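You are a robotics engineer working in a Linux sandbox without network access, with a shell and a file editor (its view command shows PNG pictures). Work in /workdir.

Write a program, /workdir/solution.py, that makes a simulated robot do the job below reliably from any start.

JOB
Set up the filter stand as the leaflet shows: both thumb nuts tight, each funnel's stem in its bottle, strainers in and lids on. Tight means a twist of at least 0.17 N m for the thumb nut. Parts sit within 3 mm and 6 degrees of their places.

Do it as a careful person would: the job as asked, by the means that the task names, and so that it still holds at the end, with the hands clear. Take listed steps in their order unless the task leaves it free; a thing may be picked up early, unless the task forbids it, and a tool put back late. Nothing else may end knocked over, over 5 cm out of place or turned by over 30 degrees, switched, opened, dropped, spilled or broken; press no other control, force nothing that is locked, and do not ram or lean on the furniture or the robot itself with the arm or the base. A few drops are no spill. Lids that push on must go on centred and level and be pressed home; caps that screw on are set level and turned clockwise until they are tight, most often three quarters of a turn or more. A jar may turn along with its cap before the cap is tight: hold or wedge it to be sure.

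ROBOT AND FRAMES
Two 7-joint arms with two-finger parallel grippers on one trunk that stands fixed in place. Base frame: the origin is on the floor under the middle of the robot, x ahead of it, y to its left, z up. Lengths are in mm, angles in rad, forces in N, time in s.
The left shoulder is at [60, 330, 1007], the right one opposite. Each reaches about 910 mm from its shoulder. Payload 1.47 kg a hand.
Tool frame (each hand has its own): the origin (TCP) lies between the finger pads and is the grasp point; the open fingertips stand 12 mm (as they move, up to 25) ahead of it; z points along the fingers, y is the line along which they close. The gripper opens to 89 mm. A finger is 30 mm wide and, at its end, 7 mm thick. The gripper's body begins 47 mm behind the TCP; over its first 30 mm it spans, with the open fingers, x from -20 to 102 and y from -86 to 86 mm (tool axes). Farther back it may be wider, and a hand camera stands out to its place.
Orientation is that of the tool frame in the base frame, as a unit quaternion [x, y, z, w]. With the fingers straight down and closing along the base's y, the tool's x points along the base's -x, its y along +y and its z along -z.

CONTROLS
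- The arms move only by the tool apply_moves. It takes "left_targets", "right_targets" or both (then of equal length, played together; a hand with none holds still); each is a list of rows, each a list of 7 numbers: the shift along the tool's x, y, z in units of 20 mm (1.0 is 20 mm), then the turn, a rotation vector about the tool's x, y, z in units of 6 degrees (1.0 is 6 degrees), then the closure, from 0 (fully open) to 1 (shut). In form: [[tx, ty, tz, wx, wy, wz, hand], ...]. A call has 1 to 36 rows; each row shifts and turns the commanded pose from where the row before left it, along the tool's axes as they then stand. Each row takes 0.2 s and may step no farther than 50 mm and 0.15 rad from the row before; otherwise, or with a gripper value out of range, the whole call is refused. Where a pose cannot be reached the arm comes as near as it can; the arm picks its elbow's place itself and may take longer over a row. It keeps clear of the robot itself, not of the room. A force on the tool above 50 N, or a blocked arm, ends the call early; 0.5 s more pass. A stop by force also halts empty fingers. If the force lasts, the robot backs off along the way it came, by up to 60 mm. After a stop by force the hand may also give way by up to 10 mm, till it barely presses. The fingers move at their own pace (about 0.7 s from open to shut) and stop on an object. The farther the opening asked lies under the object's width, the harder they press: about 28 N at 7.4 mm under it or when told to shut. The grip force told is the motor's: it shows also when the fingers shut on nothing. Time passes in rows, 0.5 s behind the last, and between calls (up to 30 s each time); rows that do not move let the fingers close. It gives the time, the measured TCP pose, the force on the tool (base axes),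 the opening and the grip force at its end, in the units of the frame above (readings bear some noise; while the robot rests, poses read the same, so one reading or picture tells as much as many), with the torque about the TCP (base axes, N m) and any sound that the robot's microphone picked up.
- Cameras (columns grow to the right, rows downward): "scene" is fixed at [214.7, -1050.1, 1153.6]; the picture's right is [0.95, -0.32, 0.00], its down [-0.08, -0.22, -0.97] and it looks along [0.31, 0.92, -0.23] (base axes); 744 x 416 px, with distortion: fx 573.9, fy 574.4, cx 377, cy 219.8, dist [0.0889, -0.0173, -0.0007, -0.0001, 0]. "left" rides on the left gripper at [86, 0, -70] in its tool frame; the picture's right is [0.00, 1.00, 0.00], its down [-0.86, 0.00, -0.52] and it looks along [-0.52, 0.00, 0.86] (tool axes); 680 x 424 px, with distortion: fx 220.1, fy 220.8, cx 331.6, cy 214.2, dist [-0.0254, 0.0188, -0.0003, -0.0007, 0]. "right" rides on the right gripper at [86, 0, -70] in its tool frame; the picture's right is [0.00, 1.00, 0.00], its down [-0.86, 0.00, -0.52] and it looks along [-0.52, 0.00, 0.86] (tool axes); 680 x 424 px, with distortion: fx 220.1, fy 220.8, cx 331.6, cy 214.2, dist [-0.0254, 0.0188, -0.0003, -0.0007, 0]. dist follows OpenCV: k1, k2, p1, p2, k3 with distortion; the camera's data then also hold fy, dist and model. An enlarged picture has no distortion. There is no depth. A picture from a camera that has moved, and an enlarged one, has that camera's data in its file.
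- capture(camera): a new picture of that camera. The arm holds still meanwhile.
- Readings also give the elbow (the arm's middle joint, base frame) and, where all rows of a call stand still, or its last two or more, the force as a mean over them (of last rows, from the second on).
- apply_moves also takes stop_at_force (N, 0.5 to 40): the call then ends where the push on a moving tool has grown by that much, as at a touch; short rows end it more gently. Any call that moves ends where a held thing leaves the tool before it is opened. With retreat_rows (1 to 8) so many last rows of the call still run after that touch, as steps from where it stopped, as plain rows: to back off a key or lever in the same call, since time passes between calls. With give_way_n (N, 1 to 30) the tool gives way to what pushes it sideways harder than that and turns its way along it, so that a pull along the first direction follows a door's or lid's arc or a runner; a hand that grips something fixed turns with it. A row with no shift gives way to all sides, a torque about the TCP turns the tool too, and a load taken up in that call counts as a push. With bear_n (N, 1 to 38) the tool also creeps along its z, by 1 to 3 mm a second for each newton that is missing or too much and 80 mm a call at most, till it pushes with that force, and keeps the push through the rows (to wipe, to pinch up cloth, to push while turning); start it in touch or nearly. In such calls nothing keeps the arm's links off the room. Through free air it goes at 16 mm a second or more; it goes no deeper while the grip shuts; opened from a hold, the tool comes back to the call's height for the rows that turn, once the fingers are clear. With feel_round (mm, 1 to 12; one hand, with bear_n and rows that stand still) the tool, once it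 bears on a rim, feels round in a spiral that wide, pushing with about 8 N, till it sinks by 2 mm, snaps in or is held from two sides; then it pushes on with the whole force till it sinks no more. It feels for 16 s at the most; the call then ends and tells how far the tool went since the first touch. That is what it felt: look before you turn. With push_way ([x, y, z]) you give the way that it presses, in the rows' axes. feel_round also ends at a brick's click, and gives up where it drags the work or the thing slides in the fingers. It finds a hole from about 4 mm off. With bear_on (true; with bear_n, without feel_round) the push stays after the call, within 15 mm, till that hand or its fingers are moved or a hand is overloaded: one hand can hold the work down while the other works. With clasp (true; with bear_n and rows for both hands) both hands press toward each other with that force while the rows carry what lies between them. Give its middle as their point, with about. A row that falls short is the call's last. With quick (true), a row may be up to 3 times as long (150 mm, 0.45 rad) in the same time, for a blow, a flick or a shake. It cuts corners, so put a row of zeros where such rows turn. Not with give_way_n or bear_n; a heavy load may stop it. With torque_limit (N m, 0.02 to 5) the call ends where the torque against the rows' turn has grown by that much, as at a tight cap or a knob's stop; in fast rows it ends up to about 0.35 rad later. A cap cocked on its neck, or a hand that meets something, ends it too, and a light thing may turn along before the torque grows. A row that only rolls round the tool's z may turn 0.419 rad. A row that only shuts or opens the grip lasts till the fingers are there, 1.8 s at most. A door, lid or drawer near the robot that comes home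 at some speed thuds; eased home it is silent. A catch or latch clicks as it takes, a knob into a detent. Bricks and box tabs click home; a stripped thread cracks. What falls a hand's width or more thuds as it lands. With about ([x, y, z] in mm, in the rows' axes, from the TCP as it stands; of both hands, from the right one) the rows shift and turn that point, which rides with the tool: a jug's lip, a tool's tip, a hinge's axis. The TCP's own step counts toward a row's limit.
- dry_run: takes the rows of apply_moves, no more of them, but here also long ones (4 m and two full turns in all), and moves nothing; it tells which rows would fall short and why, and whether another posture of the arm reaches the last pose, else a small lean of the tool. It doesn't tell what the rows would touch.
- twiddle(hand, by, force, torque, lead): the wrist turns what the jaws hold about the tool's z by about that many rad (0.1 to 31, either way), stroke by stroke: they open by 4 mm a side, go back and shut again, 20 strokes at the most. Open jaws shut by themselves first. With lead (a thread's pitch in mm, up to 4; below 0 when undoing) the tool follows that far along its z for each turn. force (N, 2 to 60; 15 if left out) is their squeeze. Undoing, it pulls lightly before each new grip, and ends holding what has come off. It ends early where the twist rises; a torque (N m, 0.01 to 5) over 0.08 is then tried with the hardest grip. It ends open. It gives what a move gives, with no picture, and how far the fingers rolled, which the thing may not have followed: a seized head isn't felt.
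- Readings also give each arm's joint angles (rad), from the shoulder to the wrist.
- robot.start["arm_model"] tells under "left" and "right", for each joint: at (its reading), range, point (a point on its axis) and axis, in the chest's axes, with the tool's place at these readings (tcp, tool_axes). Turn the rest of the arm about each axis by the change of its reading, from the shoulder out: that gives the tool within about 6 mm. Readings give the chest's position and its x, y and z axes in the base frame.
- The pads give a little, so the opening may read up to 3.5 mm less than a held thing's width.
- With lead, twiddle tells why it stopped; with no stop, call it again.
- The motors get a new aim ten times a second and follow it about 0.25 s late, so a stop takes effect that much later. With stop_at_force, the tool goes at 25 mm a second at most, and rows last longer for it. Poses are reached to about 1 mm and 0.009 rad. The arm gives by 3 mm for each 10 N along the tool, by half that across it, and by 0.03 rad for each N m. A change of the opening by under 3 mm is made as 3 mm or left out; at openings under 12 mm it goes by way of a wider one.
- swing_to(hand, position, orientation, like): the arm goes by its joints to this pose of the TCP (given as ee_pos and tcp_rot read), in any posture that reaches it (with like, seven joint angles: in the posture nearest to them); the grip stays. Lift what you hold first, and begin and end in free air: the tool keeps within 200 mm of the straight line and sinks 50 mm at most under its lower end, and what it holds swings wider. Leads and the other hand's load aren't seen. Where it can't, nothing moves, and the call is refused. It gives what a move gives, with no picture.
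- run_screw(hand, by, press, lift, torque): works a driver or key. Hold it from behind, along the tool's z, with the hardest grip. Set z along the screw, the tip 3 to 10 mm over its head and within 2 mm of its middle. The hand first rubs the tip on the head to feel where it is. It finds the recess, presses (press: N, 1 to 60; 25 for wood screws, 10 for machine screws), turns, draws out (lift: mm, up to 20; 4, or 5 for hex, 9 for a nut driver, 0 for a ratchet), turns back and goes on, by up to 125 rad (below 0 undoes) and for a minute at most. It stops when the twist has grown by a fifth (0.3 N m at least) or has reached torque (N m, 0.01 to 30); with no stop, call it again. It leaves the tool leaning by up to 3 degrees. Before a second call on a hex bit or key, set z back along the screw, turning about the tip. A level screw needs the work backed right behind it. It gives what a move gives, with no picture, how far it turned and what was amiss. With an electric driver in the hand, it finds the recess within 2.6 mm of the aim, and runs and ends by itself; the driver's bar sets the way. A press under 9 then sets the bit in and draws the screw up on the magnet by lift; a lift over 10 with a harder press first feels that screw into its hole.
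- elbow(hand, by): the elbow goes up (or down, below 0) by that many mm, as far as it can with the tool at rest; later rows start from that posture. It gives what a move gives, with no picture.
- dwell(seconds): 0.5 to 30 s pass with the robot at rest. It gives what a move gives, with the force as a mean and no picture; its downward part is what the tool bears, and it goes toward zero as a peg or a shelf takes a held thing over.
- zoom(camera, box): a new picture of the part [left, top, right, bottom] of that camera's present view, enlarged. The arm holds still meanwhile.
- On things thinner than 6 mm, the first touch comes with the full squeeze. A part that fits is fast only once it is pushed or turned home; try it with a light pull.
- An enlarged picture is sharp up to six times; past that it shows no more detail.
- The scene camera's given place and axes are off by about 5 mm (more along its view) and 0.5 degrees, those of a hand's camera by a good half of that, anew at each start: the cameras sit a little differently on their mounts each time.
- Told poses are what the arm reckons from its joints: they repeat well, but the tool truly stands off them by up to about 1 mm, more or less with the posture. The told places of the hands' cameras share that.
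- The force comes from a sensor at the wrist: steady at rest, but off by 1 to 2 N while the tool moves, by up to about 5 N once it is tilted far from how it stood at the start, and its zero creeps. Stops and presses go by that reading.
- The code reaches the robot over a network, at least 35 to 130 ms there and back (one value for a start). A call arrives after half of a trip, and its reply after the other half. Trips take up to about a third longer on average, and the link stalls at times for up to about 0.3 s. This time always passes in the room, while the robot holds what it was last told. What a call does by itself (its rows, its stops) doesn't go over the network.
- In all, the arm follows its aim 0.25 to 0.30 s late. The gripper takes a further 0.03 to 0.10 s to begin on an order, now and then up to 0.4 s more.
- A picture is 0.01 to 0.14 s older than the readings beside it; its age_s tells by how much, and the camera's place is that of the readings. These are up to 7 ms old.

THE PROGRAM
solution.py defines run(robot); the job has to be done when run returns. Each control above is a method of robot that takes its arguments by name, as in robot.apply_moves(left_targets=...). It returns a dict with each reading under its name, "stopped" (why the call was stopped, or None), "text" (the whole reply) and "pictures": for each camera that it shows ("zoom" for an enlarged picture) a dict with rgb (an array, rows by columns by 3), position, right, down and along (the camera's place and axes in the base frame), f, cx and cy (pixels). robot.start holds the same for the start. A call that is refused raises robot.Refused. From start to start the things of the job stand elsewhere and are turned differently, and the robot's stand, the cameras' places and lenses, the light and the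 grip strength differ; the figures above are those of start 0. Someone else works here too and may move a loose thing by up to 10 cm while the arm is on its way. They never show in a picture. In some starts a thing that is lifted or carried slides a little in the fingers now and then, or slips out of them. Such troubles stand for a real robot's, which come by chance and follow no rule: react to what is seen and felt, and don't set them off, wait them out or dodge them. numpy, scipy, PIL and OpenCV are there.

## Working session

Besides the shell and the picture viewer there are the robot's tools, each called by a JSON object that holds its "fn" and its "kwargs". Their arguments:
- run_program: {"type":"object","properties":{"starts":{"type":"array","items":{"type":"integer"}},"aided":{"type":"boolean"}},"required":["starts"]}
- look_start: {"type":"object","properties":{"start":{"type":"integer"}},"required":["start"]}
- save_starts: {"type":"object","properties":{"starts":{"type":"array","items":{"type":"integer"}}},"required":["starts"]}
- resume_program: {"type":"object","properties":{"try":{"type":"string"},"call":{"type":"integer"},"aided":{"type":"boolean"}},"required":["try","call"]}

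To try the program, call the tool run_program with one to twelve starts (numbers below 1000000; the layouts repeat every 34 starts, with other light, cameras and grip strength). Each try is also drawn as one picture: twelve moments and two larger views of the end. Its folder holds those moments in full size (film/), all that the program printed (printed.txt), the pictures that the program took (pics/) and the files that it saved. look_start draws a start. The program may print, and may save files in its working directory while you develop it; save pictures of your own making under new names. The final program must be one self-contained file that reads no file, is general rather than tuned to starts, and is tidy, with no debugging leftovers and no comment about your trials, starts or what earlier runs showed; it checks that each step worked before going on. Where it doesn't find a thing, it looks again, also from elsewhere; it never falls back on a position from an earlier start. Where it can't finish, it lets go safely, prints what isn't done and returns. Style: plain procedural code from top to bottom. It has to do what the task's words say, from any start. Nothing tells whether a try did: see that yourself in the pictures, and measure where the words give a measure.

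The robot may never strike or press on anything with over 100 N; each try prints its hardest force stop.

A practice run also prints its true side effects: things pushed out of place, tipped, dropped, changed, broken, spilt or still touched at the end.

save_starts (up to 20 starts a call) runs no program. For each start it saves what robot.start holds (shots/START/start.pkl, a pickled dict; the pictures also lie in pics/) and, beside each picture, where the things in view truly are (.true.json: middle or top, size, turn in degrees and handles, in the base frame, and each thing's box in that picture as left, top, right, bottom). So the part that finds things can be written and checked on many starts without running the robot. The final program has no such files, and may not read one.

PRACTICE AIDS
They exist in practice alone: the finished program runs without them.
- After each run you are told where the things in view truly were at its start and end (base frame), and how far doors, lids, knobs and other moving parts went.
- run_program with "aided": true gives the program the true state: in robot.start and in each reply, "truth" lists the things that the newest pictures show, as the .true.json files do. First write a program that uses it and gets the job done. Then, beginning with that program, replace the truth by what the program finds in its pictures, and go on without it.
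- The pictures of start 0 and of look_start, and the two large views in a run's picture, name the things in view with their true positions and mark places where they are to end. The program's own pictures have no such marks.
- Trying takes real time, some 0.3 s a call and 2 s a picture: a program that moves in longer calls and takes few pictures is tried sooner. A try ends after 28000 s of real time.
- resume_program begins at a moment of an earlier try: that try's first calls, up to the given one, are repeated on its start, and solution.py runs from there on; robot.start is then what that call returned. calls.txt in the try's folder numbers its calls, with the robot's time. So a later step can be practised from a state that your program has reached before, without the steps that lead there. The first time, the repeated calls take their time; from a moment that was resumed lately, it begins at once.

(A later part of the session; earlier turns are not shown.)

```bash
cd /workdir; ls; ls src; wc -l src/*
```

```text
__pycache__
a.out
all.txt
b.out
build.sh
cam.py
chk.py
dbg.py
dev.py
drops.pkl
e1.py
e2.py
e3.py
ed.py
exp_lib.py
failsrange(0_34_2).pkl
failsrange(1_34_2).pkl
leaf.pkl
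lib.py
lint.py
m.py
meas.py
mont.py
o1.txt
o2.txt
pics
prof
rs.sh
runs
sf.py
shots
show.py
solution.py
src
src_v1
st.sh
start0
t1.py
t10.py
t11.py
t12.py
t13.py
t14.py
t15.py
t16.py
t2.py
t20.py
t21.py
t22.py
t23.py
t24.py
t25.py
t26.py
t27.py
t28.py
t3.py
t30.out
t30.py
t31.py
t32.py
t33.py
t33b.py
t33c.py
t33d.py
t34.py
t35.py
t36.py
t37.py
t38.py
t4.py
t40.py
t41.py
t42.py
t43.py
t44.py
t45.py
t46.py
t47.py
t48.py
t49.py
t5.py
t50.py
t51.py
t52.py
t53.py
t54.py
t55.py
t56.py
t57.py
t58.py
t59.py
t6.py
t7.py
t8.py
t9.py
tags.py
tr.py
tw.sh
v
x0.py
x1.py
x2.py
x3.py
x4.py
x5.py
x6.py
x7.py
xq.py
10_head.py
20_shapes.py
30_fit.py
40_arm.py
50_plan.py
60_look.py
65_find.py
70_survey.py
80_job.py
90_run.py
   23 src/10_head.py
  187 src/20_shapes.py
  153 src/30_fit.py
  230 src/40_arm.py
  371 src/50_plan.py
   63 src/60_look.py
  187 src/65_find.py
  181 src/70_survey.py
  359 src/80_job.py
   34 src/90_run.py
 1788 total
```

```bash
cd /workdir; cat src/10_head.py src/20_shapes.py src/30_fit.py
```

```text
"""Sets up the filter stand in the leaflet's order: bottles, posts, bridge, nuts, funnels, strainers, lids.

Lengths are in mm, angles in rad. A pose is a 4 x 4 matrix; a part's own frame has its origin
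under the middle of its foot and z up.
"""
import collections
import functools
import itertools
import operator
from types import SimpleNamespace

import cv2
import numpy as np
from scipy import ndimage
from scipy.spatial import distance
from scipy.spatial.transform import Rotation

DEG = np.pi / 180
UP = np.array([0.0, 0.0, 1.0])
HANDS = ("left", "right")
TABLE = 740.0
first = operator.itemgetter(0)


# ---------------------------------------------------------------- poses

def frame(position=(0, 0, 0), turn=(0, 0, 0)):
    pose = np.eye(4)
    pose[:3, :3] = Rotation.from_rotvec(np.array(turn, float)).as_matrix()
    pose[:3, 3] = position
    return pose


def upright(x, y, z, yaw=0.0):
    return frame((x, y, z), (0, 0, yaw))


def inverse(pose):
    return np.linalg.inv(pose)


def carry(pose, points):
    return np.asarray(points, float) @ pose[:3, :3].T + pose[:3, 3]


def shifted(pose, shift):
    return frame(shift) @ pose


def turned(pose, turn, point):
    return frame(point, turn) @ frame(-np.asarray(point, float)) @ pose


def turn_of(pose):
    return Rotation.from_matrix(pose[:3, :3]).as_rotvec()


def yaw_of(pose):
    return np.arctan2(pose[1, 0], pose[0, 0])


def lean_of(pose):
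    return np.arccos(np.clip(pose[2, 2], -1, 1))


def wrap(angle, period=2 * np.pi):
    return (angle + period / 2) % period - period / 2


def norm(vectors):
    return np.linalg.norm(vectors, axis=-1)


# ---------------------------------------------------------------- shapes of the parts

def lathe(levels, x=0.0, y=0.0, solid=True):
    """A round body or hole; levels are (z, radius)."""
    z, radius = np.array(levels, float).T
    return SimpleNamespace(round=True, z=z, a=radius, b=radius, at=np.array([x, y, 0.0]), solid=solid)


def prism(levels, x=0.0, y=0.0, solid=True):
    """A four-sided body or hole; levels are (z, half length, half width)."""
    z, a, b = np.array(levels, float).T
    return SimpleNamespace(round=False, z=z, a=a, b=b, at=np.array([x, y, 0.0]), solid=solid)


POST_X, BOTTLE_X = 88.0, 36.0
SHAPES = {
    "base": [prism([(0, 108, 48), (24, 108, 48)])]
    + [lathe([(18, 24.6), (23, 24.6), (24, 25.6)], s * BOTTLE_X, solid=False) for s in (-1, 1)]
    + [prism([(6, 7.2, 7.2), (23, 7.2, 7.2), (24, 8.2, 8.2)], s * POST_X, solid=False) for s in (-1, 1)],
    "bridge": [prism([(0, 106, 29), (12, 106, 29)])]
    + [lathe([(0, 23.2), (11, 23.2), (12, 24.2)], s * BOTTLE_X, solid=False) for s in (-1, 1)]
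    + [lathe([(0, 4.7), (11, 4.7), (12, 5.7)], s * POST_X, solid=False) for s in (-1, 1)],
    "bottle": [lathe([(0, 24), (64, 24), (78, 11.3), (92, 11.3)]), lathe([(78, 9.3), (92, 9.3)], solid=False)],
    "post": [prism([(0, 6.95, 6.95), (146.5, 6.95, 6.95)]), lathe([(146.5, 3.85), (169, 3.85), (170, 2.9)])],
    "nut": [lathe([(0, 12.2), (13, 12.2)]), lathe([(0, 4.2), (13, 4.2)], solid=False)],
    "funnel": [lathe([(0, 3.5), (34, 3.7), (64, 22.7), (68.3, 22.7)]), lathe([(68.3, 27), (82, 27)]),
               lathe([(34, 2.6), (69.5, 21.3), (69.6, 24.4), (81, 24.4), (82, 25.3)], solid=False)],
    "strainer": [lathe([(0, 2), (32, 20.5)]), lathe([(32, 24), (40.3, 24)]), lathe([(40.3, 27), (51, 27)]),
                 lathe([(1, 1.6), (33.2, 19.4), (33.4, 22), (51, 23.3)], solid=False)],
    "lid": [lathe([(0, 22), (6, 22)]), lathe([(6, 27), (9.5, 27), (12, 7), (26.6, 7)])],
    "leaflet": [prism([(-30, 140, 215), (0, 140, 215), (270, 0, 215)])],
    "block": [prism([(0, 55, 45), (26, 55, 45)])],
    "rack": [prism([(0, 78, 78), (78, 78, 78)])]
    + [lathe([(72, 23.5), (78, 23.5)], 40 * s, 40 * t, solid=False) for s in (-1, 1) for t in (-1, 1)],
}

# The edges of one fully open finger that stand out against the table, in the tool frame.
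FINGER_EDGES = np.array([[(-10, 44.4, 10.15), (10, 44.4, 10.15)], [(-14.5, 44.4, -8), (-14.5, 44.4, 7)],
                         [(14.1, 47.4, 11.13), (14.1, 50.4, 11.13)], [(16, 51.3, 0), (16, 51.3, 9)]])


def height_of(kind):
    return max(body.z[-1] for body in SHAPES[kind])


def middle_of(kind, pose):
    return carry(pose, (0, 0, height_of(kind) / 2))


def depth_in(body, points):
    """About how deep the points lie in a body; below zero outside of it."""
    x, y, z = np.moveaxis(points - body.at, -1, 0)
    a, b = np.interp(z, body.z, body.a), np.interp(z, body.z, body.b)
    side = a - np.hypot(x, y) if body.round else np.minimum(a - abs(x), b - abs(y))
    beyond = 0 if body.solid else 1.0
    return np.minimum(side, np.minimum(z - body.z[0], body.z[-1] - z) + beyond)


def hidden(kind, points, eye):
    """Which points (in a part's frame) that part hides from the eye."""
    way = eye - points
    way /= norm(way)[:, None]
    samples = points[:, None] + way[:, None] * (0.6 * 1.13 ** np.arange(48))[:, None]
    inside = np.zeros(samples.shape[:2], bool)
    for body in SHAPES[kind]:
        if body.solid:
            inside |= depth_in(body, samples) > 0.12
        else:
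            inside &= depth_in(body, samples) < -0.12
    return inside.any(axis=1)


def outline(kind, eye, spacing):
    """Points and directions of the edges that a part shows to an eye given in its frame."""
    points, ways = [], []

    def line(p, q):
        count = max(1, int(norm(q - p) / spacing))
        if norm(q - p) > 2:
            points.append(p + np.outer((np.arange(count) + 0.5) / count, q - p))
            ways.append(np.tile((q - p) / norm(q - p), (count, 1)))

    if kind == "fingers":
        for ends in np.vstack([FINGER_EDGES, FINGER_EDGES * (1, -1, 1)]):
            line(*ends)
        return np.vstack(points), np.vstack(ways)
    for body in SHAPES[kind]:
        if body.round:
            offset = eye - body.at
            for z, radius in zip(body.z, body.a):
                angle = np.linspace(0, 2 * np.pi, max(10, int(2 * np.pi * radius / spacing)), endpoint=False)
                points.append(body.at + np.c_[radius * np.cos(angle), radius * np.sin(angle), z + 0 * angle])
                ways.append(np.c_[-np.sin(angle), np.cos(angle), 0 * angle])
            for i in range(len(body.z) - 1 if body.solid else 0):
                slope = (body.a[i + 1] - body.a[i]) / (body.z[i + 1] - body.z[i])
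                cosine = (body.a[i] + slope * (offset[2] - body.z[i])) / (norm(offset[:2]) + 1e-6)
                for sign in (-1, 1) if abs(cosine) < 1 else ():
                    angle = np.arctan2(offset[1], offset[0]) + sign * np.arccos(cosine)
                    line(*[body.at + (body.a[j] * np.cos(angle), body.a[j] * np.sin(angle), body.z[j])
                           for j in (i, i + 1)])
        else:
            corners = [[body.at + (s * a, t * b, z) for s, t in ((1, 1), (-1, 1), (-1, -1), (1, -1))]
                       for z, a, b in zip(body.z, body.a, body.b)]
            for i, k in itertools.product(range(len(corners)), range(4)):
                line(corners[i][k - 1], corners[i][k])
                if i:
                    line(corners[i - 1][k], corners[i][k])
    points, ways = np.vstack(points), np.vstack(ways)
    seen = ~hidden(kind, points, eye)
    return points[seen], ways[seen]


def tip_reach(width):
    """How far the fingertips stand ahead of the TCP at this opening."""
    return np.sqrt(55.0 ** 2 - (width / 2 - 9.0) ** 2) - 30.0


def hand_boxes(width):
    """The camera and the gripper as boxes (low corner, high corner) in the tool frame."""
    tip, half = tip_reach(width), width / 2
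    boxes = [((60, -24, -105), (104, 24, -55)), ((-38, -62, -200), (38, 62, -62)), ((-20, -45, -62), (20, 45, -47)),
             ((-56, -22, -132), (-38, 22, -77))]
    for sign in (-1, 1):
        for x, inner, outer, back, front in ((15, 0, 8, 22, 0), (15, 0, 13, 42, 22), (14, 2, 28, 62, 40),
                                             (16, -half + 10, 40, 95, 58)):
            y = sorted((sign * (half + inner), sign * (half + outer)))
            boxes.append(((-x, y[0], tip - back), (x, y[1], tip - front)))
    return np.array(boxes, float)


def behind_boxes(boxes, points, eye):
    way = (points - eye)[:, None]
    way = np.where(abs(way) < 1e-9, 1e-9, way)
    low, high = (boxes[:, 0] - eye) / way, (boxes[:, 1] - eye) / way
    enter, leave = np.minimum(low, high).max(axis=2), np.maximum(low, high).min(axis=2)
    return ((enter < leave) & (enter < 1) & (leave > 0)).any(axis=1)


# ---------------------------------------------------------------- fitting shapes to pictures

def project(view, points):
    """Pixels and depths of points of the room."""
    local = carry(inverse(view.pose), points)
    depth = local[..., 2]
    x, y = np.moveaxis(local[..., :2] / np.maximum(depth, 1.0)[..., None], -1, 0)
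    k1, k2, p1, p2, k3 = view.dist
    r2 = np.minimum(x * x + y * y, 4.0)
    gain = 1 + r2 * (k1 + r2 * (k2 + r2 * k3))
    u = x * gain + 2 * p1 * x * y + p2 * (r2 + 2 * x * x)
    v = y * gain + p1 * (r2 + 2 * y * y) + 2 * p2 * x * y
    pixels = np.stack([view.fx * u + view.cx, view.fy * v + view.cy], axis=-1)
    return np.where(depth[..., None] > 10, pixels, -1e4), depth


def sample(image, pixels):
    return cv2.remap(image, pixels.astype(np.float32), None, cv2.INTER_LINEAR)


def make_view(picture, correction, tool=None, width=0.0):
    told = np.eye(4)
    told[:3] = np.c_[picture["right"], picture["down"], picture["along"], picture["position"]]
    told[:3, :3] = Rotation.from_matrix(told[:3, :3]).as_matrix()
    return SimpleNamespace(told=told, pose=told @ correction, tool=tool, width=width, rgb=picture["rgb"],
                           fx=picture["f"], fy=picture.get("fy", picture["f"]), cx=picture["cx"], cy=picture["cy"],
                           dist=picture.get("dist", (0, 0, 0, 0, 0)), tint=None)


def slopes_of(view):
    """The picture's colour slopes along its columns and rows, and the slope that mere grain gives."""
    smooth = cv2.GaussianBlur(view.rgb.astype(np.float32), (0, 0), 1.0)
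    light = cv2.blur(smooth.mean(axis=2), (31, 31))[..., None] + 40
    du, dv = (cv2.Scharr(smooth, cv2.CV_32F, i, 1 - i) / (32 * light) for i in (1, 0))
    return du, dv, max(0.004, 3 * np.percentile(norm(du[::3, ::3]), 40))


def in_sight(view, points, others=()):
    """Which points the picture shows, neither behind the gripper nor behind one of the other parts."""
    pixels, _ = project(view, points)
    size = np.array(view.rgb.shape[1::-1])
    seen = ((pixels > 3) & (pixels < size - 4)).all(axis=1)
    eye = view.pose[:3, 3]
    if view.tool is not None:
        local = inverse(view.tool)
        seen &= ~behind_boxes(hand_boxes(view.width)[1:], carry(local, points), carry(local, eye))
    for other in others:
        local = inverse(other.pose)
        if seen.any():
            seen[seen] = ~hidden(other.kind, carry(local, points[seen]), carry(local, eye))
    return seen


def find_edges(view, slopes, kind, pose, reach, others, spacing):
    """For each visible point of a part's outline: the picture's edges within reach across it.

    Gives the points, the direction in the room in which each is measured, the edges' offsets (mm), their weights,
    the size of a pixel there and how many points crowd there; None if the part is out of sight.
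    """
    points, ways = outline(kind, carry(inverse(pose), view.pose[:3, 3]), spacing)
    points, ways = carry(pose, points), ways @ pose[:3, :3].T
    across = np.cross(ways, points - view.pose[:3, 3])
    seen = in_sight(view, points, others) & (norm(across) > 0.15 * norm(points - view.pose[:3, 3]))
    if seen.sum() < 8:
        return None
    points, ways, across = points[seen], ways[seen], across[seen] / norm(across[seen])[:, None]
    pixels, _ = project(view, points)
    along = project(view, points + 0.1 * ways)[0] - pixels
    along /= norm(along)[:, None]
    normal = along[:, ::-1] * (1, -1)
    scale = ((project(view, points + 0.1 * across)[0] - pixels) * normal).sum(axis=1) * 10
    normal, scale = normal * np.sign(scale)[:, None], abs(scale)
    count = int(min(120, reach * np.median(scale))) + 4
    steps = np.arange(-count, count + 1)
    du, dv, grain = slopes
    line = pixels[:, None] + steps[:, None] * normal[:, None]
    gu, gv = [sum(sample(d, line + t * along[:, None]) for t in (-1.5, 0, 1.5)) / 3 for d in (du, dv)]
    strength = norm(gu * normal[:, None, :1] + gv * normal[:, None, 1:])
    askew = norm(gu * along[:, None, :1] + gv * along[:, None, 1:])
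    before, here, after = strength[:, :-2], strength[:, 1:-1], strength[:, 2:]
    weight = here ** 2 / (here ** 2 + grain ** 2 + 6 * askew[:, 1:-1] ** 2) * (0.6 + 0.4 * here / (here + 6 * grain))
    weight *= (here > before) & (here >= after)
    offset = steps[1:-1] + 0.5 * (before - after) / np.minimum(before - 2 * here + after, -1e-9)
    best = np.argsort(-weight, axis=1)[:, :int(5 + reach)]
    weight, offset = np.take_along_axis(weight, best, 1), np.take_along_axis(offset, best, 1)
    crowd = np.exp(-0.5 * (distance.cdist(pixels, pixels) / (2.5 * scale)) ** 2).sum(axis=0)
    return points, across, np.where(weight > 0, offset, 0) / scale[:, None], weight, 1 / scale, crowd


def agreement(moves, offset, weight, width):
    """How well each outline point, moved across by so much, lies on an edge of the picture."""
    return weight * np.exp(-0.5 * ((offset - moves[..., None]) / width[:, None]) ** 2)


def fit(kind, pose, views, freedom, others=(), pivot=None, spacing=2.0):
    """The pose near the given one at which a part's outline lies best on the pictures' edges.

    freedom has a row (shift, turn) for each way in which the part may be off, as long as it may be off.
    Gives the pose, the share of the visible outline that lies on edges, and a warier share,
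    in which lines that crowd count once and a short outline counts for little.
    """
    freedom = np.array(freedom, float)
    pivot = carry(pose, (0, 0, height_of(kind))) if pivot is None else pivot
    random, pictures = np.random.default_rng(0), [(view, slopes_of(view)) for view in views]
    start, total, score, wary = pose, np.zeros(len(freedom)), 0.0, 0.0
    size = np.mean(norm(carry(pose, outline(kind, np.array([90.0, 0, 400]), 6)[0]) - pivot))
    reach = (norm(freedom[:, :3]) + 1.3 * size * norm(freedom[:, 3:])).max() * 1.3
    for stage, widths in enumerate(((1.0, 0.7), (0.6, 0.4), (0.3, 0.25, 0.2))):
        found = [find_edges(*picture, kind, pose, (reach, 3.0, 1.5)[stage], others, spacing * (1.5, 1, 1)[stage])
                 for picture in pictures]
        found = [edges for edges in found if edges is not None]
        if not found:
            return start, 0.0, 0.0
        columns = min(edges[2].shape[1] for edges in found)
        points, across, pixel, crowd = (np.concatenate([edges[i] for edges in found]) for i in (0, 1, 4, 5))
        offset, weight = (np.vstack([edges[i][:, :columns] for edges in found]) for i in (2, 3))
        centre = pivot + total @ freedom[:, :3]
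        effect = np.c_[across, np.cross(points - centre, across)] @ freedom.T
        trials = np.zeros((1, len(freedom)))
        if stage == 0:
            trials = np.vstack([trials, random.uniform(-1, 1, (400 * len(freedom), len(freedom)))])
            trials[1::2] *= 0.5
            blur = np.hypot(max(0.8, reach / 10), 0.6 * pixel)
            grid = np.linspace(-reach * 1.5, reach * 1.5, 121)
            table = agreement(np.tile(grid[:, None], (1, len(points))), offset, weight, blur).max(axis=2)
            index = np.clip(np.rint((trials @ effect.T - grid[0]) / (grid[1] - grid[0])), 0, 120).astype(int)
            trials = trials[np.argsort(-table[index, np.arange(len(points))].sum(axis=1))[:10]]
        elif stage == 1:
            nudge = 1.0 / np.maximum(abs(effect).mean(axis=0) * 1.5, 1.0)
            trials = np.vstack([trials, np.diag(nudge), -np.diag(nudge)])
        for width in np.repeat(widths, 3):
            blur = np.hypot(width, 0.5 * pixel)
            match = agreement(trials @ effect.T, offset, weight, blur)
            pull = match / (match.sum(axis=2, keepdims=True) + 0.1) * weight / blur[:, None] ** 2
            stiffness = np.einsum("ni,tn,nj->tij", effect, pull.sum(axis=2), effect, optimize=True)
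            force = (pull * offset).sum(axis=2) @ effect - 4 * total
            trials = np.linalg.solve(stiffness + 4 * np.eye(len(freedom)), force[..., None])[..., 0]
        matches = agreement(trials @ effect.T, offset, weight, blur).max(axis=2)
        scores = matches.mean(axis=1)
        step = trials[scores.argmax()] @ freedom
        total = total + trials[scores.argmax()]
        pose = shifted(turned(pose, step[3:], centre), step[:3])
        score, wary = scores.max(), (matches[scores.argmax()] / crowd).sum() / ((1 / crowd).sum() + 12)
    return pose, score, wary


def free(x=0.0, y=0.0, z=0.0, roll=0.0, pitch=0.0, yaw=0.0, axes=np.eye(4)):
    """Rows of freedom for fit: shifts (mm) along and turns (degrees) about the axes of a pose."""
    rows = np.diag([x, y, z, roll * DEG, pitch * DEG, yaw * DEG])
    rows = rows[rows.any(axis=1)]
    return np.c_[rows[:, :3] @ axes[:3, :3].T, rows[:, 3:] @ axes[:3, :3].T]
```

```bash
cd /workdir; cat src/40_arm.py src/60_look.py src/65_find.py
```

```text
# ---------------------------------------------------------------- the arms

class Trouble(Exception):
    """A step did not work."""


state = SimpleNamespace()


def call(control, **arguments):
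    try:
        reply = getattr(state.robot, control)(**arguments)
    except state.robot.Refused as refusal:
        raise Trouble(f"{control} was refused ({refusal})") from refusal
    if "left_ee_pos" in reply:
        state.reading = reply
    return reply


def tool_of(hand):
    pose = frame(state.reading[hand + "_ee_pos"])
    pose[:3, :3] = Rotation.from_quat(state.reading[hand + "_tcp_rot"]).as_matrix()
    return pose


def width_of(hand):
    return state.reading[hand + "_gripper_width"]


def force_of(hand):
    return np.array(state.reading[hand + "_force"])


def twist_of(hand):
    return state.reading[hand + "_torque"][2]


def joints_of(hand):
    return np.array(state.reading[hand + "_joint angles"])


def tool_pose(position, heading, tilt=0.0):
    """Fingers down, the camera on the side of the heading, and the fingers leaning that way by tilt."""
    return frame(position, (0, 0, heading)) @ np.diag([1.0, -1.0, -1.0, 1.0]) @ frame(turn=(0, tilt, 0))


def heading_of(tool):
    return np.arctan2(tool[0, 1], -tool[1, 1])


def shoulder(hand):
    return state.chest + state.model[hand]["point"][0]


def bearing(hand, point):
    x, y, _ = point - shoulder(hand)
    return np.arctan2(y, x)


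def forward(hand, joints):
    """The tool's pose, the joints' axes and a point on each."""
    model = state.model[hand]
    axes, points = np.array(model["axis"]), np.array(model["point"])
    turns = Rotation.from_rotvec(axes * (joints - model["at"])[:, None]).as_matrix()
    turn, shift = np.eye(3), state.chest
    for i in range(7):
        own_shift = points[i] - turns[i] @ points[i]
        axes[i], points[i] = turn @ axes[i], turn @ points[i] + shift
        turn, shift = turn @ turns[i], shift + turn @ own_shift
    pose = np.eye(4)
    pose[:3, :3], pose[:3, 3] = turn @ np.array(model["tool_axes"]).T, turn @ model["tcp"] + shift
    return pose, axes, points


def follow(hand, joints, goal, rounds=2, twist=None):
    """Joint angles for a pose by least change, as the arm finds them, or with the upper arm rolled to twist."""
    for _ in range(rounds):
        pose, axes, points = forward(hand, joints)
        effect = np.vstack([np.cross(axes, pose[:3, 3] - points).T / 300, axes.T])
        error = np.r_[(goal[:3, 3] - pose[:3, 3]) / 300, turn_of(goal @ inverse(pose))]
        if twist is not None:
            effect, error = np.vstack([effect, np.eye(7)[2]]), np.r_[error, twist - joints[2]]
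        step = effect.T @ np.linalg.solve(effect @ effect.T + 1e-4 * np.eye(len(error)), error)
        joints = joints + step / max(1.0, abs(step).max() / 0.4)
    return joints


def postures_along(hand, joints, poses):
    return list(itertools.accumulate(poses, functools.partial(follow, hand), initial=joints))


def posture(hand, goal):
    """The wanted joint angles at a pose: the elbow up, and the left one off the side wall."""
    mirror = -1 if hand == "left" else 1
    azimuth = bearing(hand, goal[:3, 3])
    seed = np.array([mirror * azimuth, 0.4, 0, 1.5, 0, 1.0, -mirror * wrap(heading_of(goal) - azimuth)])
    level = follow(hand, seed, goal, 10, twist=0.0)
    return follow(hand, level, goal, 3, twist=-np.clip(level[1], -0.5, 0.5) if hand == "left" else 0.0)


def supple(hand, joints):
    """Whether the joints are inside their ranges and the wrist is away from its singular posture."""
    low, high = np.array(state.model[hand]["range"]).T
    return ((joints > low + 0.1) & (joints < high - 0.1)).all() and abs(joints[4]) < 1.7 and joints[5] > 0.17


def comfortable(hand, joints, goal):
    """Whether these joint angles reach the pose with room to move."""
    off = inverse(goal) @ forward(hand, joints)[0]
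    return norm(off[:3, 3]) < 3 and norm(turn_of(off)) < 0.02 and 0.47 < joints[3] < 2.9 and supple(hand, joints)


def stretch(hand, tool):
    """How far the wrist is from the shoulder; the arm spans 635 at the most."""
    way = tool[:3, 3] - 247 * tool[:3, 2] - shoulder(hand)
    along = way @ tool[:3, 2]
    return np.hypot(along, norm(way - along * tool[:3, 2]) - 76)


def within_reach(hand, tool, limit=625.0):
    """The pose, drawn level toward the shoulder as far as the arm's length asks."""
    for _ in range(4):
        azimuth = bearing(hand, tool[:3, 3])
        excess = max(0.0, stretch(hand, tool) - limit)
        tool = shifted(tool, -excess * np.array([np.cos(azimuth), np.sin(azimuth), 0]))
    return tool


def between(hand, start, goal, step=40.0, turn=0.14, wrist=None):
    """Poses from start to goal; from its last joint's angle on, the wrist rolls the way that its range allows."""
    azimuths = [bearing(hand, pose[:3, 3]) for pose in (start, goal)]
    rolls = [wrap(heading_of(pose) - azimuth) for pose, azimuth in zip((start, goal), azimuths)]
    if wrist is not None:
        wrist *= 1 if hand == "left" else -1
        rolls[0] = wrist + wrap(rolls[0] - wrist)
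    headings = np.add(azimuths, rolls)
    if abs(wrap(headings[1] - headings[0])) < 0.2:
        headings[1] = headings[0] + wrap(headings[1] - headings[0])
    leans = [inverse(tool_pose(pose[:3, 3], heading)) @ pose for pose, heading in zip((start, goal), headings)]
    change, roll = turn_of(inverse(leans[0]) @ leans[1]), headings[1] - headings[0]
    shift = goal[:3, 3] - start[:3, 3]
    count = int(np.ceil(max(norm(shift) / step, np.hypot(roll, norm(change)) / turn, 1)))
    return [tool_pose(start[:3, 3] + t * shift, headings[0] + t * roll) @ leans[0] @ frame(turn=t * change)
            for t in np.arange(1, count + 1) / count]


def rows_for(start, poses, closure):
    steps = [inverse(a) @ b for a, b in zip([start] + poses, poses)]
    return [[*map(float, step[:3, 3] / 20), *map(float, turn_of(step) / (6 * DEG)), closure] for step in steps]


def steps_to(start, goal, step):
    """Poses along the straight line from start to the position of goal."""
    shift = (goal - start)[:3, 3]
    count = int(np.ceil(norm(shift) / step - 0.01))
    return [shifted(start, shift * (i + 1) / count) for i in range(count)]


def check_hold(hand):
    part = state.held[hand]
    if part and width_of(hand) < part.grip.width - 5.5:
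        part.pose, part.lost, state.held[hand] = tool_of(hand) @ part.in_hand, True, None
        raise Trouble(f"the {part.kind} is out of the fingers")


def drive(hand, poses, **options):
    """Moves through the poses; tells why the move was stopped, or None.

    Rows go on from the commanded pose, of which state.aim keeps track.
    """
    rows = rows_for(state.aim[hand], poses, state.closure[hand])
    size = int(np.ceil(len(rows) / np.ceil(len(rows) / 36)))
    for i in range(0, len(rows), size):
        stopped = call("apply_moves", **{hand + "_targets": rows[i:i + size]}, **options)["stopped"]
        if stopped:
            break
    off = inverse(poses[-1]) @ tool_of(hand)
    share = 1.0 if stopped or norm(off[:3, 3]) > 7 else 0.0 if options else 0.4
    state.aim[hand] = poses[-1] @ frame(share * off[:3, 3], share * turn_of(off))
    check_hold(hand)
    return stopped


def glide(hand, poses, **options):
    """Moves through poses at which nothing should be met."""
    if drive(hand, poses + poses[-1:], **options) or norm(force_of(hand)) > 14:
        raise Trouble(f"the {hand} hand met something")
    if norm((tool_of(hand) - poses[-1])[:3, 3]) > 15:
        raise Trouble(f"the {hand} hand did not get there")


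def slide(hand, goal, step=30.0, **options):
    """Moves straight to a pose near by."""
    glide(hand, between(hand, state.aim[hand], goal, step, 0.1), **options)


def settle(hand, goal, point=(0, 0, 15), tolerance=0.5):
    """Moves to a pose near by and corrects until a point that rides with the tool is right above its place."""
    for _ in range(3):
        slide(hand, goal)
        if norm((carry(goal, point) - carry(tool_of(hand), point))[:2]) < tolerance:
            break


def closure_for(width):
    return float(np.clip(1 - width / 88.8, 0, 1))


def set_opening(hand, *widths):
    """Takes the fingers through these openings, a row for each."""
    state.closure[hand] = closure_for(widths[-1])
    call("apply_moves", **{hand + "_targets": [[0.0] * 6 + [closure_for(width)] for width in widths]})


def swing(hand, joints):
    """Takes the arm by its joints to these angles; where that is refused, by rows along the same way."""
    start = joints_of(hand)
    pieces = int((abs(joints - start) / np.r_[[0.9] * 6, 1.5]).max()) + 1
    for last, stop in itertools.pairwise(np.linspace(start, joints, pieces + 1)):
        pose = forward(hand, stop)[0]
        try:
            stopped = call("swing_to", hand=hand, position=pose[:3, 3].tolist(), like=stop.tolist(),
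                           orientation=Rotation.from_matrix(pose[:3, :3]).as_quat().tolist())["stopped"]
        except Trouble:
            stopped = drive(hand, [forward(hand, angles)[0] for angles in np.linspace(last, stop, 36)])
        state.aim[hand] = tool_of(hand)
        check_hold(hand)
        if stopped:
            raise Trouble(f"the {hand} arm met something")

# ---------------------------------------------------------------- looking

# The share of its outline that has to lie on edges of an enlarged picture for a part to count as seen.
SEEN = 0.24


def hand_view(hand, picture):
    view = make_view(picture, state.correction[hand], width=width_of(hand))
    view.hand, view.tool = hand, view.told @ inverse(state.mount[hand])
    return view


def zoom(hand, box):
    return hand_view(hand, call("zoom", camera=hand, box=[int(value) for value in box])["pictures"]["zoom"])


def close_up(hand, points, margin=8.0):
    """An enlarged picture that takes in the points."""
    lens = state.lens[hand]
    lens.pose = tool_of(hand) @ state.mount[hand] @ state.correction[hand]
    pixels, depth = project(lens, points)
    size = np.array(lens.rgb.shape[1::-1], float)
    pixels = np.clip(pixels[depth > 10] if (depth > 10).any() else size[None] / 2, 0, size)
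    border = margin * lens.fx / max(depth.min(), 80)
    half = size * np.clip(((np.ptp(pixels, axis=0) / 2 + border) / size).max(), 1 / 11, 0.5)
    middle = np.clip((pixels.min(axis=0) + pixels.max(axis=0)) / 2, half, size - half)
    return zoom(hand, (*(middle - half), *(middle + half)))


def look_at(hand, kind, pose, margin=8.0):
    return close_up(hand, carry(pose, part_points(kind)), margin)


def calibrate(hand):
    """Finds how the hand's camera truly sits from its view of the open fingers; tells whether they showed well."""
    state.correction[hand] = np.eye(4)
    edges = FINGER_EDGES.reshape(-1, 3)
    views = [close_up(hand, carry(tool_of(hand), edges * (1, side, 1)), 6) for side in (-1, 1)]
    tool, camera = views[0].tool, views[0].told
    for view in views:
        view.tool = None
    seen, score, _ = fit("fingers", tool, views, free(4, 4, 9, 0, 0.5, 0.5, camera), pivot=carry(tool, (0, 0, 10)),
                         spacing=0.7)
    state.correction[hand] = inverse(camera) @ tool @ inverse(seen) @ camera
    return score > 0.6


def refit(item, view, freedoms, pivot=None, falls=()):
    """Brings a thing's pose up to date; tells whether it shows.

    More freedom, or a pose lower by one of the falls, is taken only where it fits clearly better.
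    """
    others = [other for other in state.things if other is not item and not other.lost]
    needed, best = SEEN, None
    for fall, freedom in [(0, freedom) for freedom in freedoms] + [(fall, freedoms[-1]) for fall in falls]:
        pose, score, wary = fit(item.kind, shifted(item.pose, -fall * UP), [view], freedom, others, pivot,
                                spacing=1.0 if item.kind in ("nut", "post") else 2.0)
        best = pose if score > needed and (item.placed or wary > SEEN / 2) else best
        needed = max(needed, 1.15 * score, SEEN + 0.08)
    if best is not None:
        move_to(item, best)
    return best is not None

# ---------------------------------------------------------------- finding the parts

# The plan of the table: the x and y of its corner, its cells' size, and its columns (along x) and rows.
CORNER, CELL, CELLS = np.array([270.0, -520.0]), 1.5, (420, 770)

# Colours as (green / the table's green, red / green, blue / green).
COLOURS = {"base": (0.5, 0.8, 1.22), "rack": (0.8, 1.2, 0.76), "bridge": (1.15, 1.0, 0.98), "lid": (0.32, 2.8, 0.98),
           "bottle": (0.44, 1.42, 0.66), "funnel": (0.62, 0.95, 1.0), "strainer": (0.32, 0.96, 1.02),
           "nut": (0.38, 1.0, 1.0)}

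# The heights above the table at which a part may stand, the height and radii of its ring, and where its colour is.
RINGS = {"lid": ((0,), 9.5, (27,), 18), "bottle": ((0,), 92, (10.5,), 15), "funnel": ((0, 10), 82, (27, 24.6), 9),
         "strainer": ((0, 38), 51, (27, 23.3), 9), "nut": ((26, 0), 13, (12.2,), 8),
         "bridge": ((0, 5, 10), 12, (24,), 27)}


def tint_of(view):
    """The picture's log colours against the table's, and a fourth channel that is 0 where the gripper is."""
    if view.tint is None:
        pixels = view.rgb[::6, ::6].reshape(-1, 3).astype(np.float32) + 3
        light = pixels.mean(axis=1)
        table = (np.ptp(pixels, axis=1) < 0.22 * light) & (light > np.percentile(light, 35))
        tint = np.log((view.rgb.astype(np.float32) + 3) / np.median(pixels[table] if table.any() else pixels, axis=0))
        rows, columns = np.mgrid[4:tint.shape[0]:8, 4:tint.shape[1]:8]
        rays = np.stack([(columns - view.cx) / view.fx, (rows - view.cy) / view.fy, np.ones(rows.shape)], axis=-1)
        clear = in_sight(view, carry(view.pose, 400 * rays.reshape(-1, 3))) | (rows.ravel() < 8)
        clear = cv2.resize(clear.reshape(rows.shape).astype(np.float32), tint.shape[1::-1]) > 0.99
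        view.tint = np.dstack([tint, clear]).astype(np.float32)
    return view.tint


def from_above(views, z):
    """The level at height z as the pictures show it: its mean colour, and the edges on which they agree."""
    colour, edges = np.zeros((*CELLS[::-1], 3), np.float32), np.zeros(CELLS[::-1], np.complex64)
    count = np.zeros(CELLS[::-1], np.float32)
    level = np.array([[CELL, 0, CORNER[0]], [0, CELL, CORNER[1]], [0, 0, z], [0, 0, 1]])
    for view in views:
        lens = np.array([[view.fx, 0, view.cx], [0, view.fy, view.cy], [0, 0, 1]])
        plan = cv2.warpPerspective(tint_of(view), lens @ inverse(view.pose)[:3] @ level, CELLS,
                                   flags=cv2.INTER_LINEAR | cv2.WARP_INVERSE_MAP)
        seen = cv2.erode((plan[..., 3] > 0.99).astype(np.uint8), np.ones((3, 3)))
        left, top, width, height = cv2.boundingRect(seen)
        if width and height:
            part = np.s_[top:top + height, left:left + width]
            plan, seen = plan[part][..., :3], seen[part]
            slope = cv2.Scharr(plan, cv2.CV_32F, 1, 0) + 1j * cv2.Scharr(plan, cv2.CV_32F, 0, 1)
            doubled = (slope ** 2).sum(axis=2)
            edges[part] += seen * doubled / (abs(doubled) + 2.0)
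            colour[part] += seen[..., None] * plan
            count[part] += seen
    return colour / np.maximum(count, 1)[..., None], edges / (count + 0.3)


def likeness(kind, colour):
    """From 0 to 1, how near log colours are to a part's own."""
    red, green, blue = np.moveaxis(colour, -1, 0)
    off = (np.stack([green, red - green, blue - green], axis=-1) - np.log(COLOURS[kind]).astype(np.float32))
    return np.exp(-0.5 * norm(off / np.float32((0.3, 0.3 if kind == "lid" else 0.11, 0.15))) ** 2)


def along_ring(image, radius, edges=False):
    """For each cell, the mean of a plan along a ring round it, or how well its edges follow that ring."""
    steps = np.arange(-int(radius / CELL) - 3, int(radius / CELL) + 4) * CELL
    spot = steps[None] + 1j * steps[:, None]
    ring = np.exp(-0.5 * (abs(spot) - radius) ** 2)
    ring /= ring.sum()
    if not edges:
        return cv2.filter2D(image, -1, ring)
    ring = ring * np.exp(2j * np.angle(spot))
    return cv2.filter2D(image.real.copy(), -1, ring.real) + cv2.filter2D(image.imag.copy(), -1, ring.imag)


def ring_spots(kind, views):
    """Poses at which the pictures show a part's ring in its colour, the clearest first."""
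    feet, height, radii, tinted = RINGS[kind]
    spots = []
    for foot in feet:
        colour, edges = from_above(views, TABLE + foot + height)
        score = (np.mean([along_ring(edges, radius, edges=True) for radius in radii], axis=0)
                 * np.sqrt(np.maximum(along_ring(likeness(kind, colour), tinted), 0)))
        if kind in ("funnel", "strainer"):
            score *= 1 - along_ring(likeness("rack", colour), 25.5)
        for row, column in zip(*np.nonzero((score == ndimage.maximum_filter(score, 15)) & (score > 0.08))):
            spots.append((score[row, column], upright(*(CORNER + CELL * np.array([column, row])), TABLE + foot)))
    return sorted(spots, key=lambda spot: -spot[0])


def patch_spots(kind, views):
    """Poses that the large patches of a part's colour give, the largest first."""
    colour, _ = from_above(views, TABLE + height_of(kind))
    mask = cv2.morphologyEx((likeness(kind, colour) > 0.35).astype(np.uint8), cv2.MORPH_OPEN, np.ones((5, 5)))
    full = 4 * SHAPES[kind][0].a[0] * SHAPES[kind][0].b[0] / CELL ** 2
    spots = []
    for contour in cv2.findContours(mask, cv2.RETR_EXTERNAL, cv2.CHAIN_APPROX_SIMPLE)[0]:
        middle, (length, width), angle = cv2.minAreaRect(contour)
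        if length * width > 0.45 * full:
            yaw = (angle + 90 * (length < width)) * DEG
            spots.append((min(length * width / full, 1), upright(*(CORNER + CELL * np.array(middle)), TABLE, yaw)))
    return sorted(spots, key=lambda spot: -spot[0])


def bridge_spots(views):
    """Poses that pairs of rings give which lie as far apart as the bridge's holes."""
    spots = []
    for (one, a), (other, b) in itertools.combinations(ring_spots("bridge", views)[:30], 2):
        x, y, z = (a - b)[:3, 3]
        if abs(np.hypot(x, y) - 2 * BOTTLE_X) < 5 and abs(z) < 6:
            spots.append((np.sqrt(one * other), upright(*(a + b)[:3, 3] / 2, np.arctan2(y, x))))
    return sorted(spots, key=lambda spot: -spot[0])


def best_views(kind, pose, views, count=3):
    """The pictures that show a part at this pose most nearly whole and from above."""
    points = carry(pose, part_points(kind))
    ranks = [in_sight(view, points).mean() - norm((view.pose - pose)[:2, 3]) / 2000 for view in views]
    return [views[i] for i in np.argsort(ranks)[::-1][:count] if ranks[i] > 0.4]


def find(kind, views, count, known):
    """Up to so many parts of a kind that the pictures show apart from the known things, the surest first."""
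    if kind in ("base", "rack"):
        spots, freedom = patch_spots(kind, views), free(25, 25, yaw=6)
    elif kind == "bridge":
        spots, freedom = bridge_spots(views), None
    else:
        spots, freedom = ring_spots(kind, views), free(3, 3)
    solid = [item for item in known if item.kind not in ("rack", "block")]
    for rack in (item for item in known if item.kind == "rack" and kind in ("funnel", "strainer")):
        spots = [(clearness, pose) for clearness, pose in spots
                 if (gap_to(rack, pose[None, :3, 3] * (1, 1, 0) + (TABLE + 40) * UP) < 0) == (pose[2, 3] > TABLE)]
    found, tried = [], []
    for clearness, pose in spots:
        top = carry(pose, [(0, 0, height_of(kind))])
        taken = any(gap_to(item, top * (1, 1, 0) + item.pose[2, 3] * UP + 0.9 * height_of(item.kind) * UP) < 5
                    for item in solid)
        again = any(norm((pose - other)[:3, 3]) < 8 for other in tried)
        if taken or again or len(tried) >= count + 4 or (found and clearness < 0.3 * spots[0][0]):
            continue
        tried.append(pose)
        ways = free(4, 4, 6, 18, 5, 3, pose) if freedom is None else freedom
        pose, score, _ = fit(kind, pose, best_views(kind, pose, views), ways, solid, spacing=3.0)
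        if score > SURE[kind]:
            found.append((score * np.sqrt(clearness), thing(kind, pose)))
    parts = []
    for _, part in sorted(found, key=lambda pair: -pair[0]):
        if all(norm((part.pose - other.pose)[:2, 3]) > 22 for other in parts):
            parts.append(part)
    return parts[:count]


def find_posts(nuts, views):
    """The block and its posts, which stand in a row beside the two nuts."""
    x, y, _ = (nuts[0].pose - nuts[-1].pose)[:3, 3] if nuts else (0, 0, 0)
    options = []
    for yaw in np.arctan2(y, x) + np.array([0, np.pi]) if abs(np.hypot(x, y) - 60) < 5 else ():
        block = upright(*(nuts[0].pose + nuts[1].pose)[:2, 3] / 2, TABLE, yaw) @ frame((0, 25, 0))
        for nut in nuts:
            nut.pose = upright(*nut.pose[:3, 3], yaw)
        poses = [block @ frame((side * 30, 22, 6)) for side in (-1, 1)]
        fits = [fit("post", pose, best_views("post", pose, views), free(2, 2), spacing=3.0) for pose in poses]
        posts = [thing("post", pose) for pose, score, _ in fits if score > SURE["post"]]
        options.append((sum(score for _, score, _ in fits), [thing("block", block)] + posts))
    return max(options, key=lambda option: option[0])[1] if options else []


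def find_borders(bare):
    """From the plan of the bare table: the x of its front edge, the y of the side wall, and the leaflet.

    The leaflet's foot is the long straight border behind the parts.
    """
    front, wall = (bare.mean(axis=0) > 0.2).argmax(), np.flatnonzero(bare.mean(axis=1) > 0.3)[-1]
    border = ndimage.correlate1d(bare.astype(np.float32), (1, 0, 0, 0, -1), axis=1, mode="nearest")
    border[:, :front + int(320 / CELL)] = 0
    tent, options = SHAPES["leaflet"][0], []
    for yaw in np.arange(-18, 19) * DEG:
        ends = carry(upright(50, 150, 0, yaw), np.outer((-1, 1), (0, tent.b[0] / CELL, 0)))
        line = cv2.line(np.zeros((301, 101), np.float32), *np.rint(ends[:, :2]).astype(int).tolist(), 1)
        _, score, _, cell = cv2.minMaxLoc(cv2.filter2D(border, -1, line, borderType=cv2.BORDER_CONSTANT))
        options.append((score, upright(*(CORNER + CELL * np.array(cell)), TABLE, yaw)))
    leaflet = thing("leaflet", max(options, key=first)[1] @ frame((tent.a[0], 0, 0)))
    return *(CORNER + CELL * np.array([front, wall - 3])), leaflet


# The share of its outline that has to lie on edges for a part to count as seen.
SURE = {"base": 0.25, "rack": 0.2, "bridge": 0.22, "lid": 0.25, "bottle": 0.22, "funnel": 0.15, "strainer": 0.15,
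        "nut": 0.28, "post": 0.2}
```

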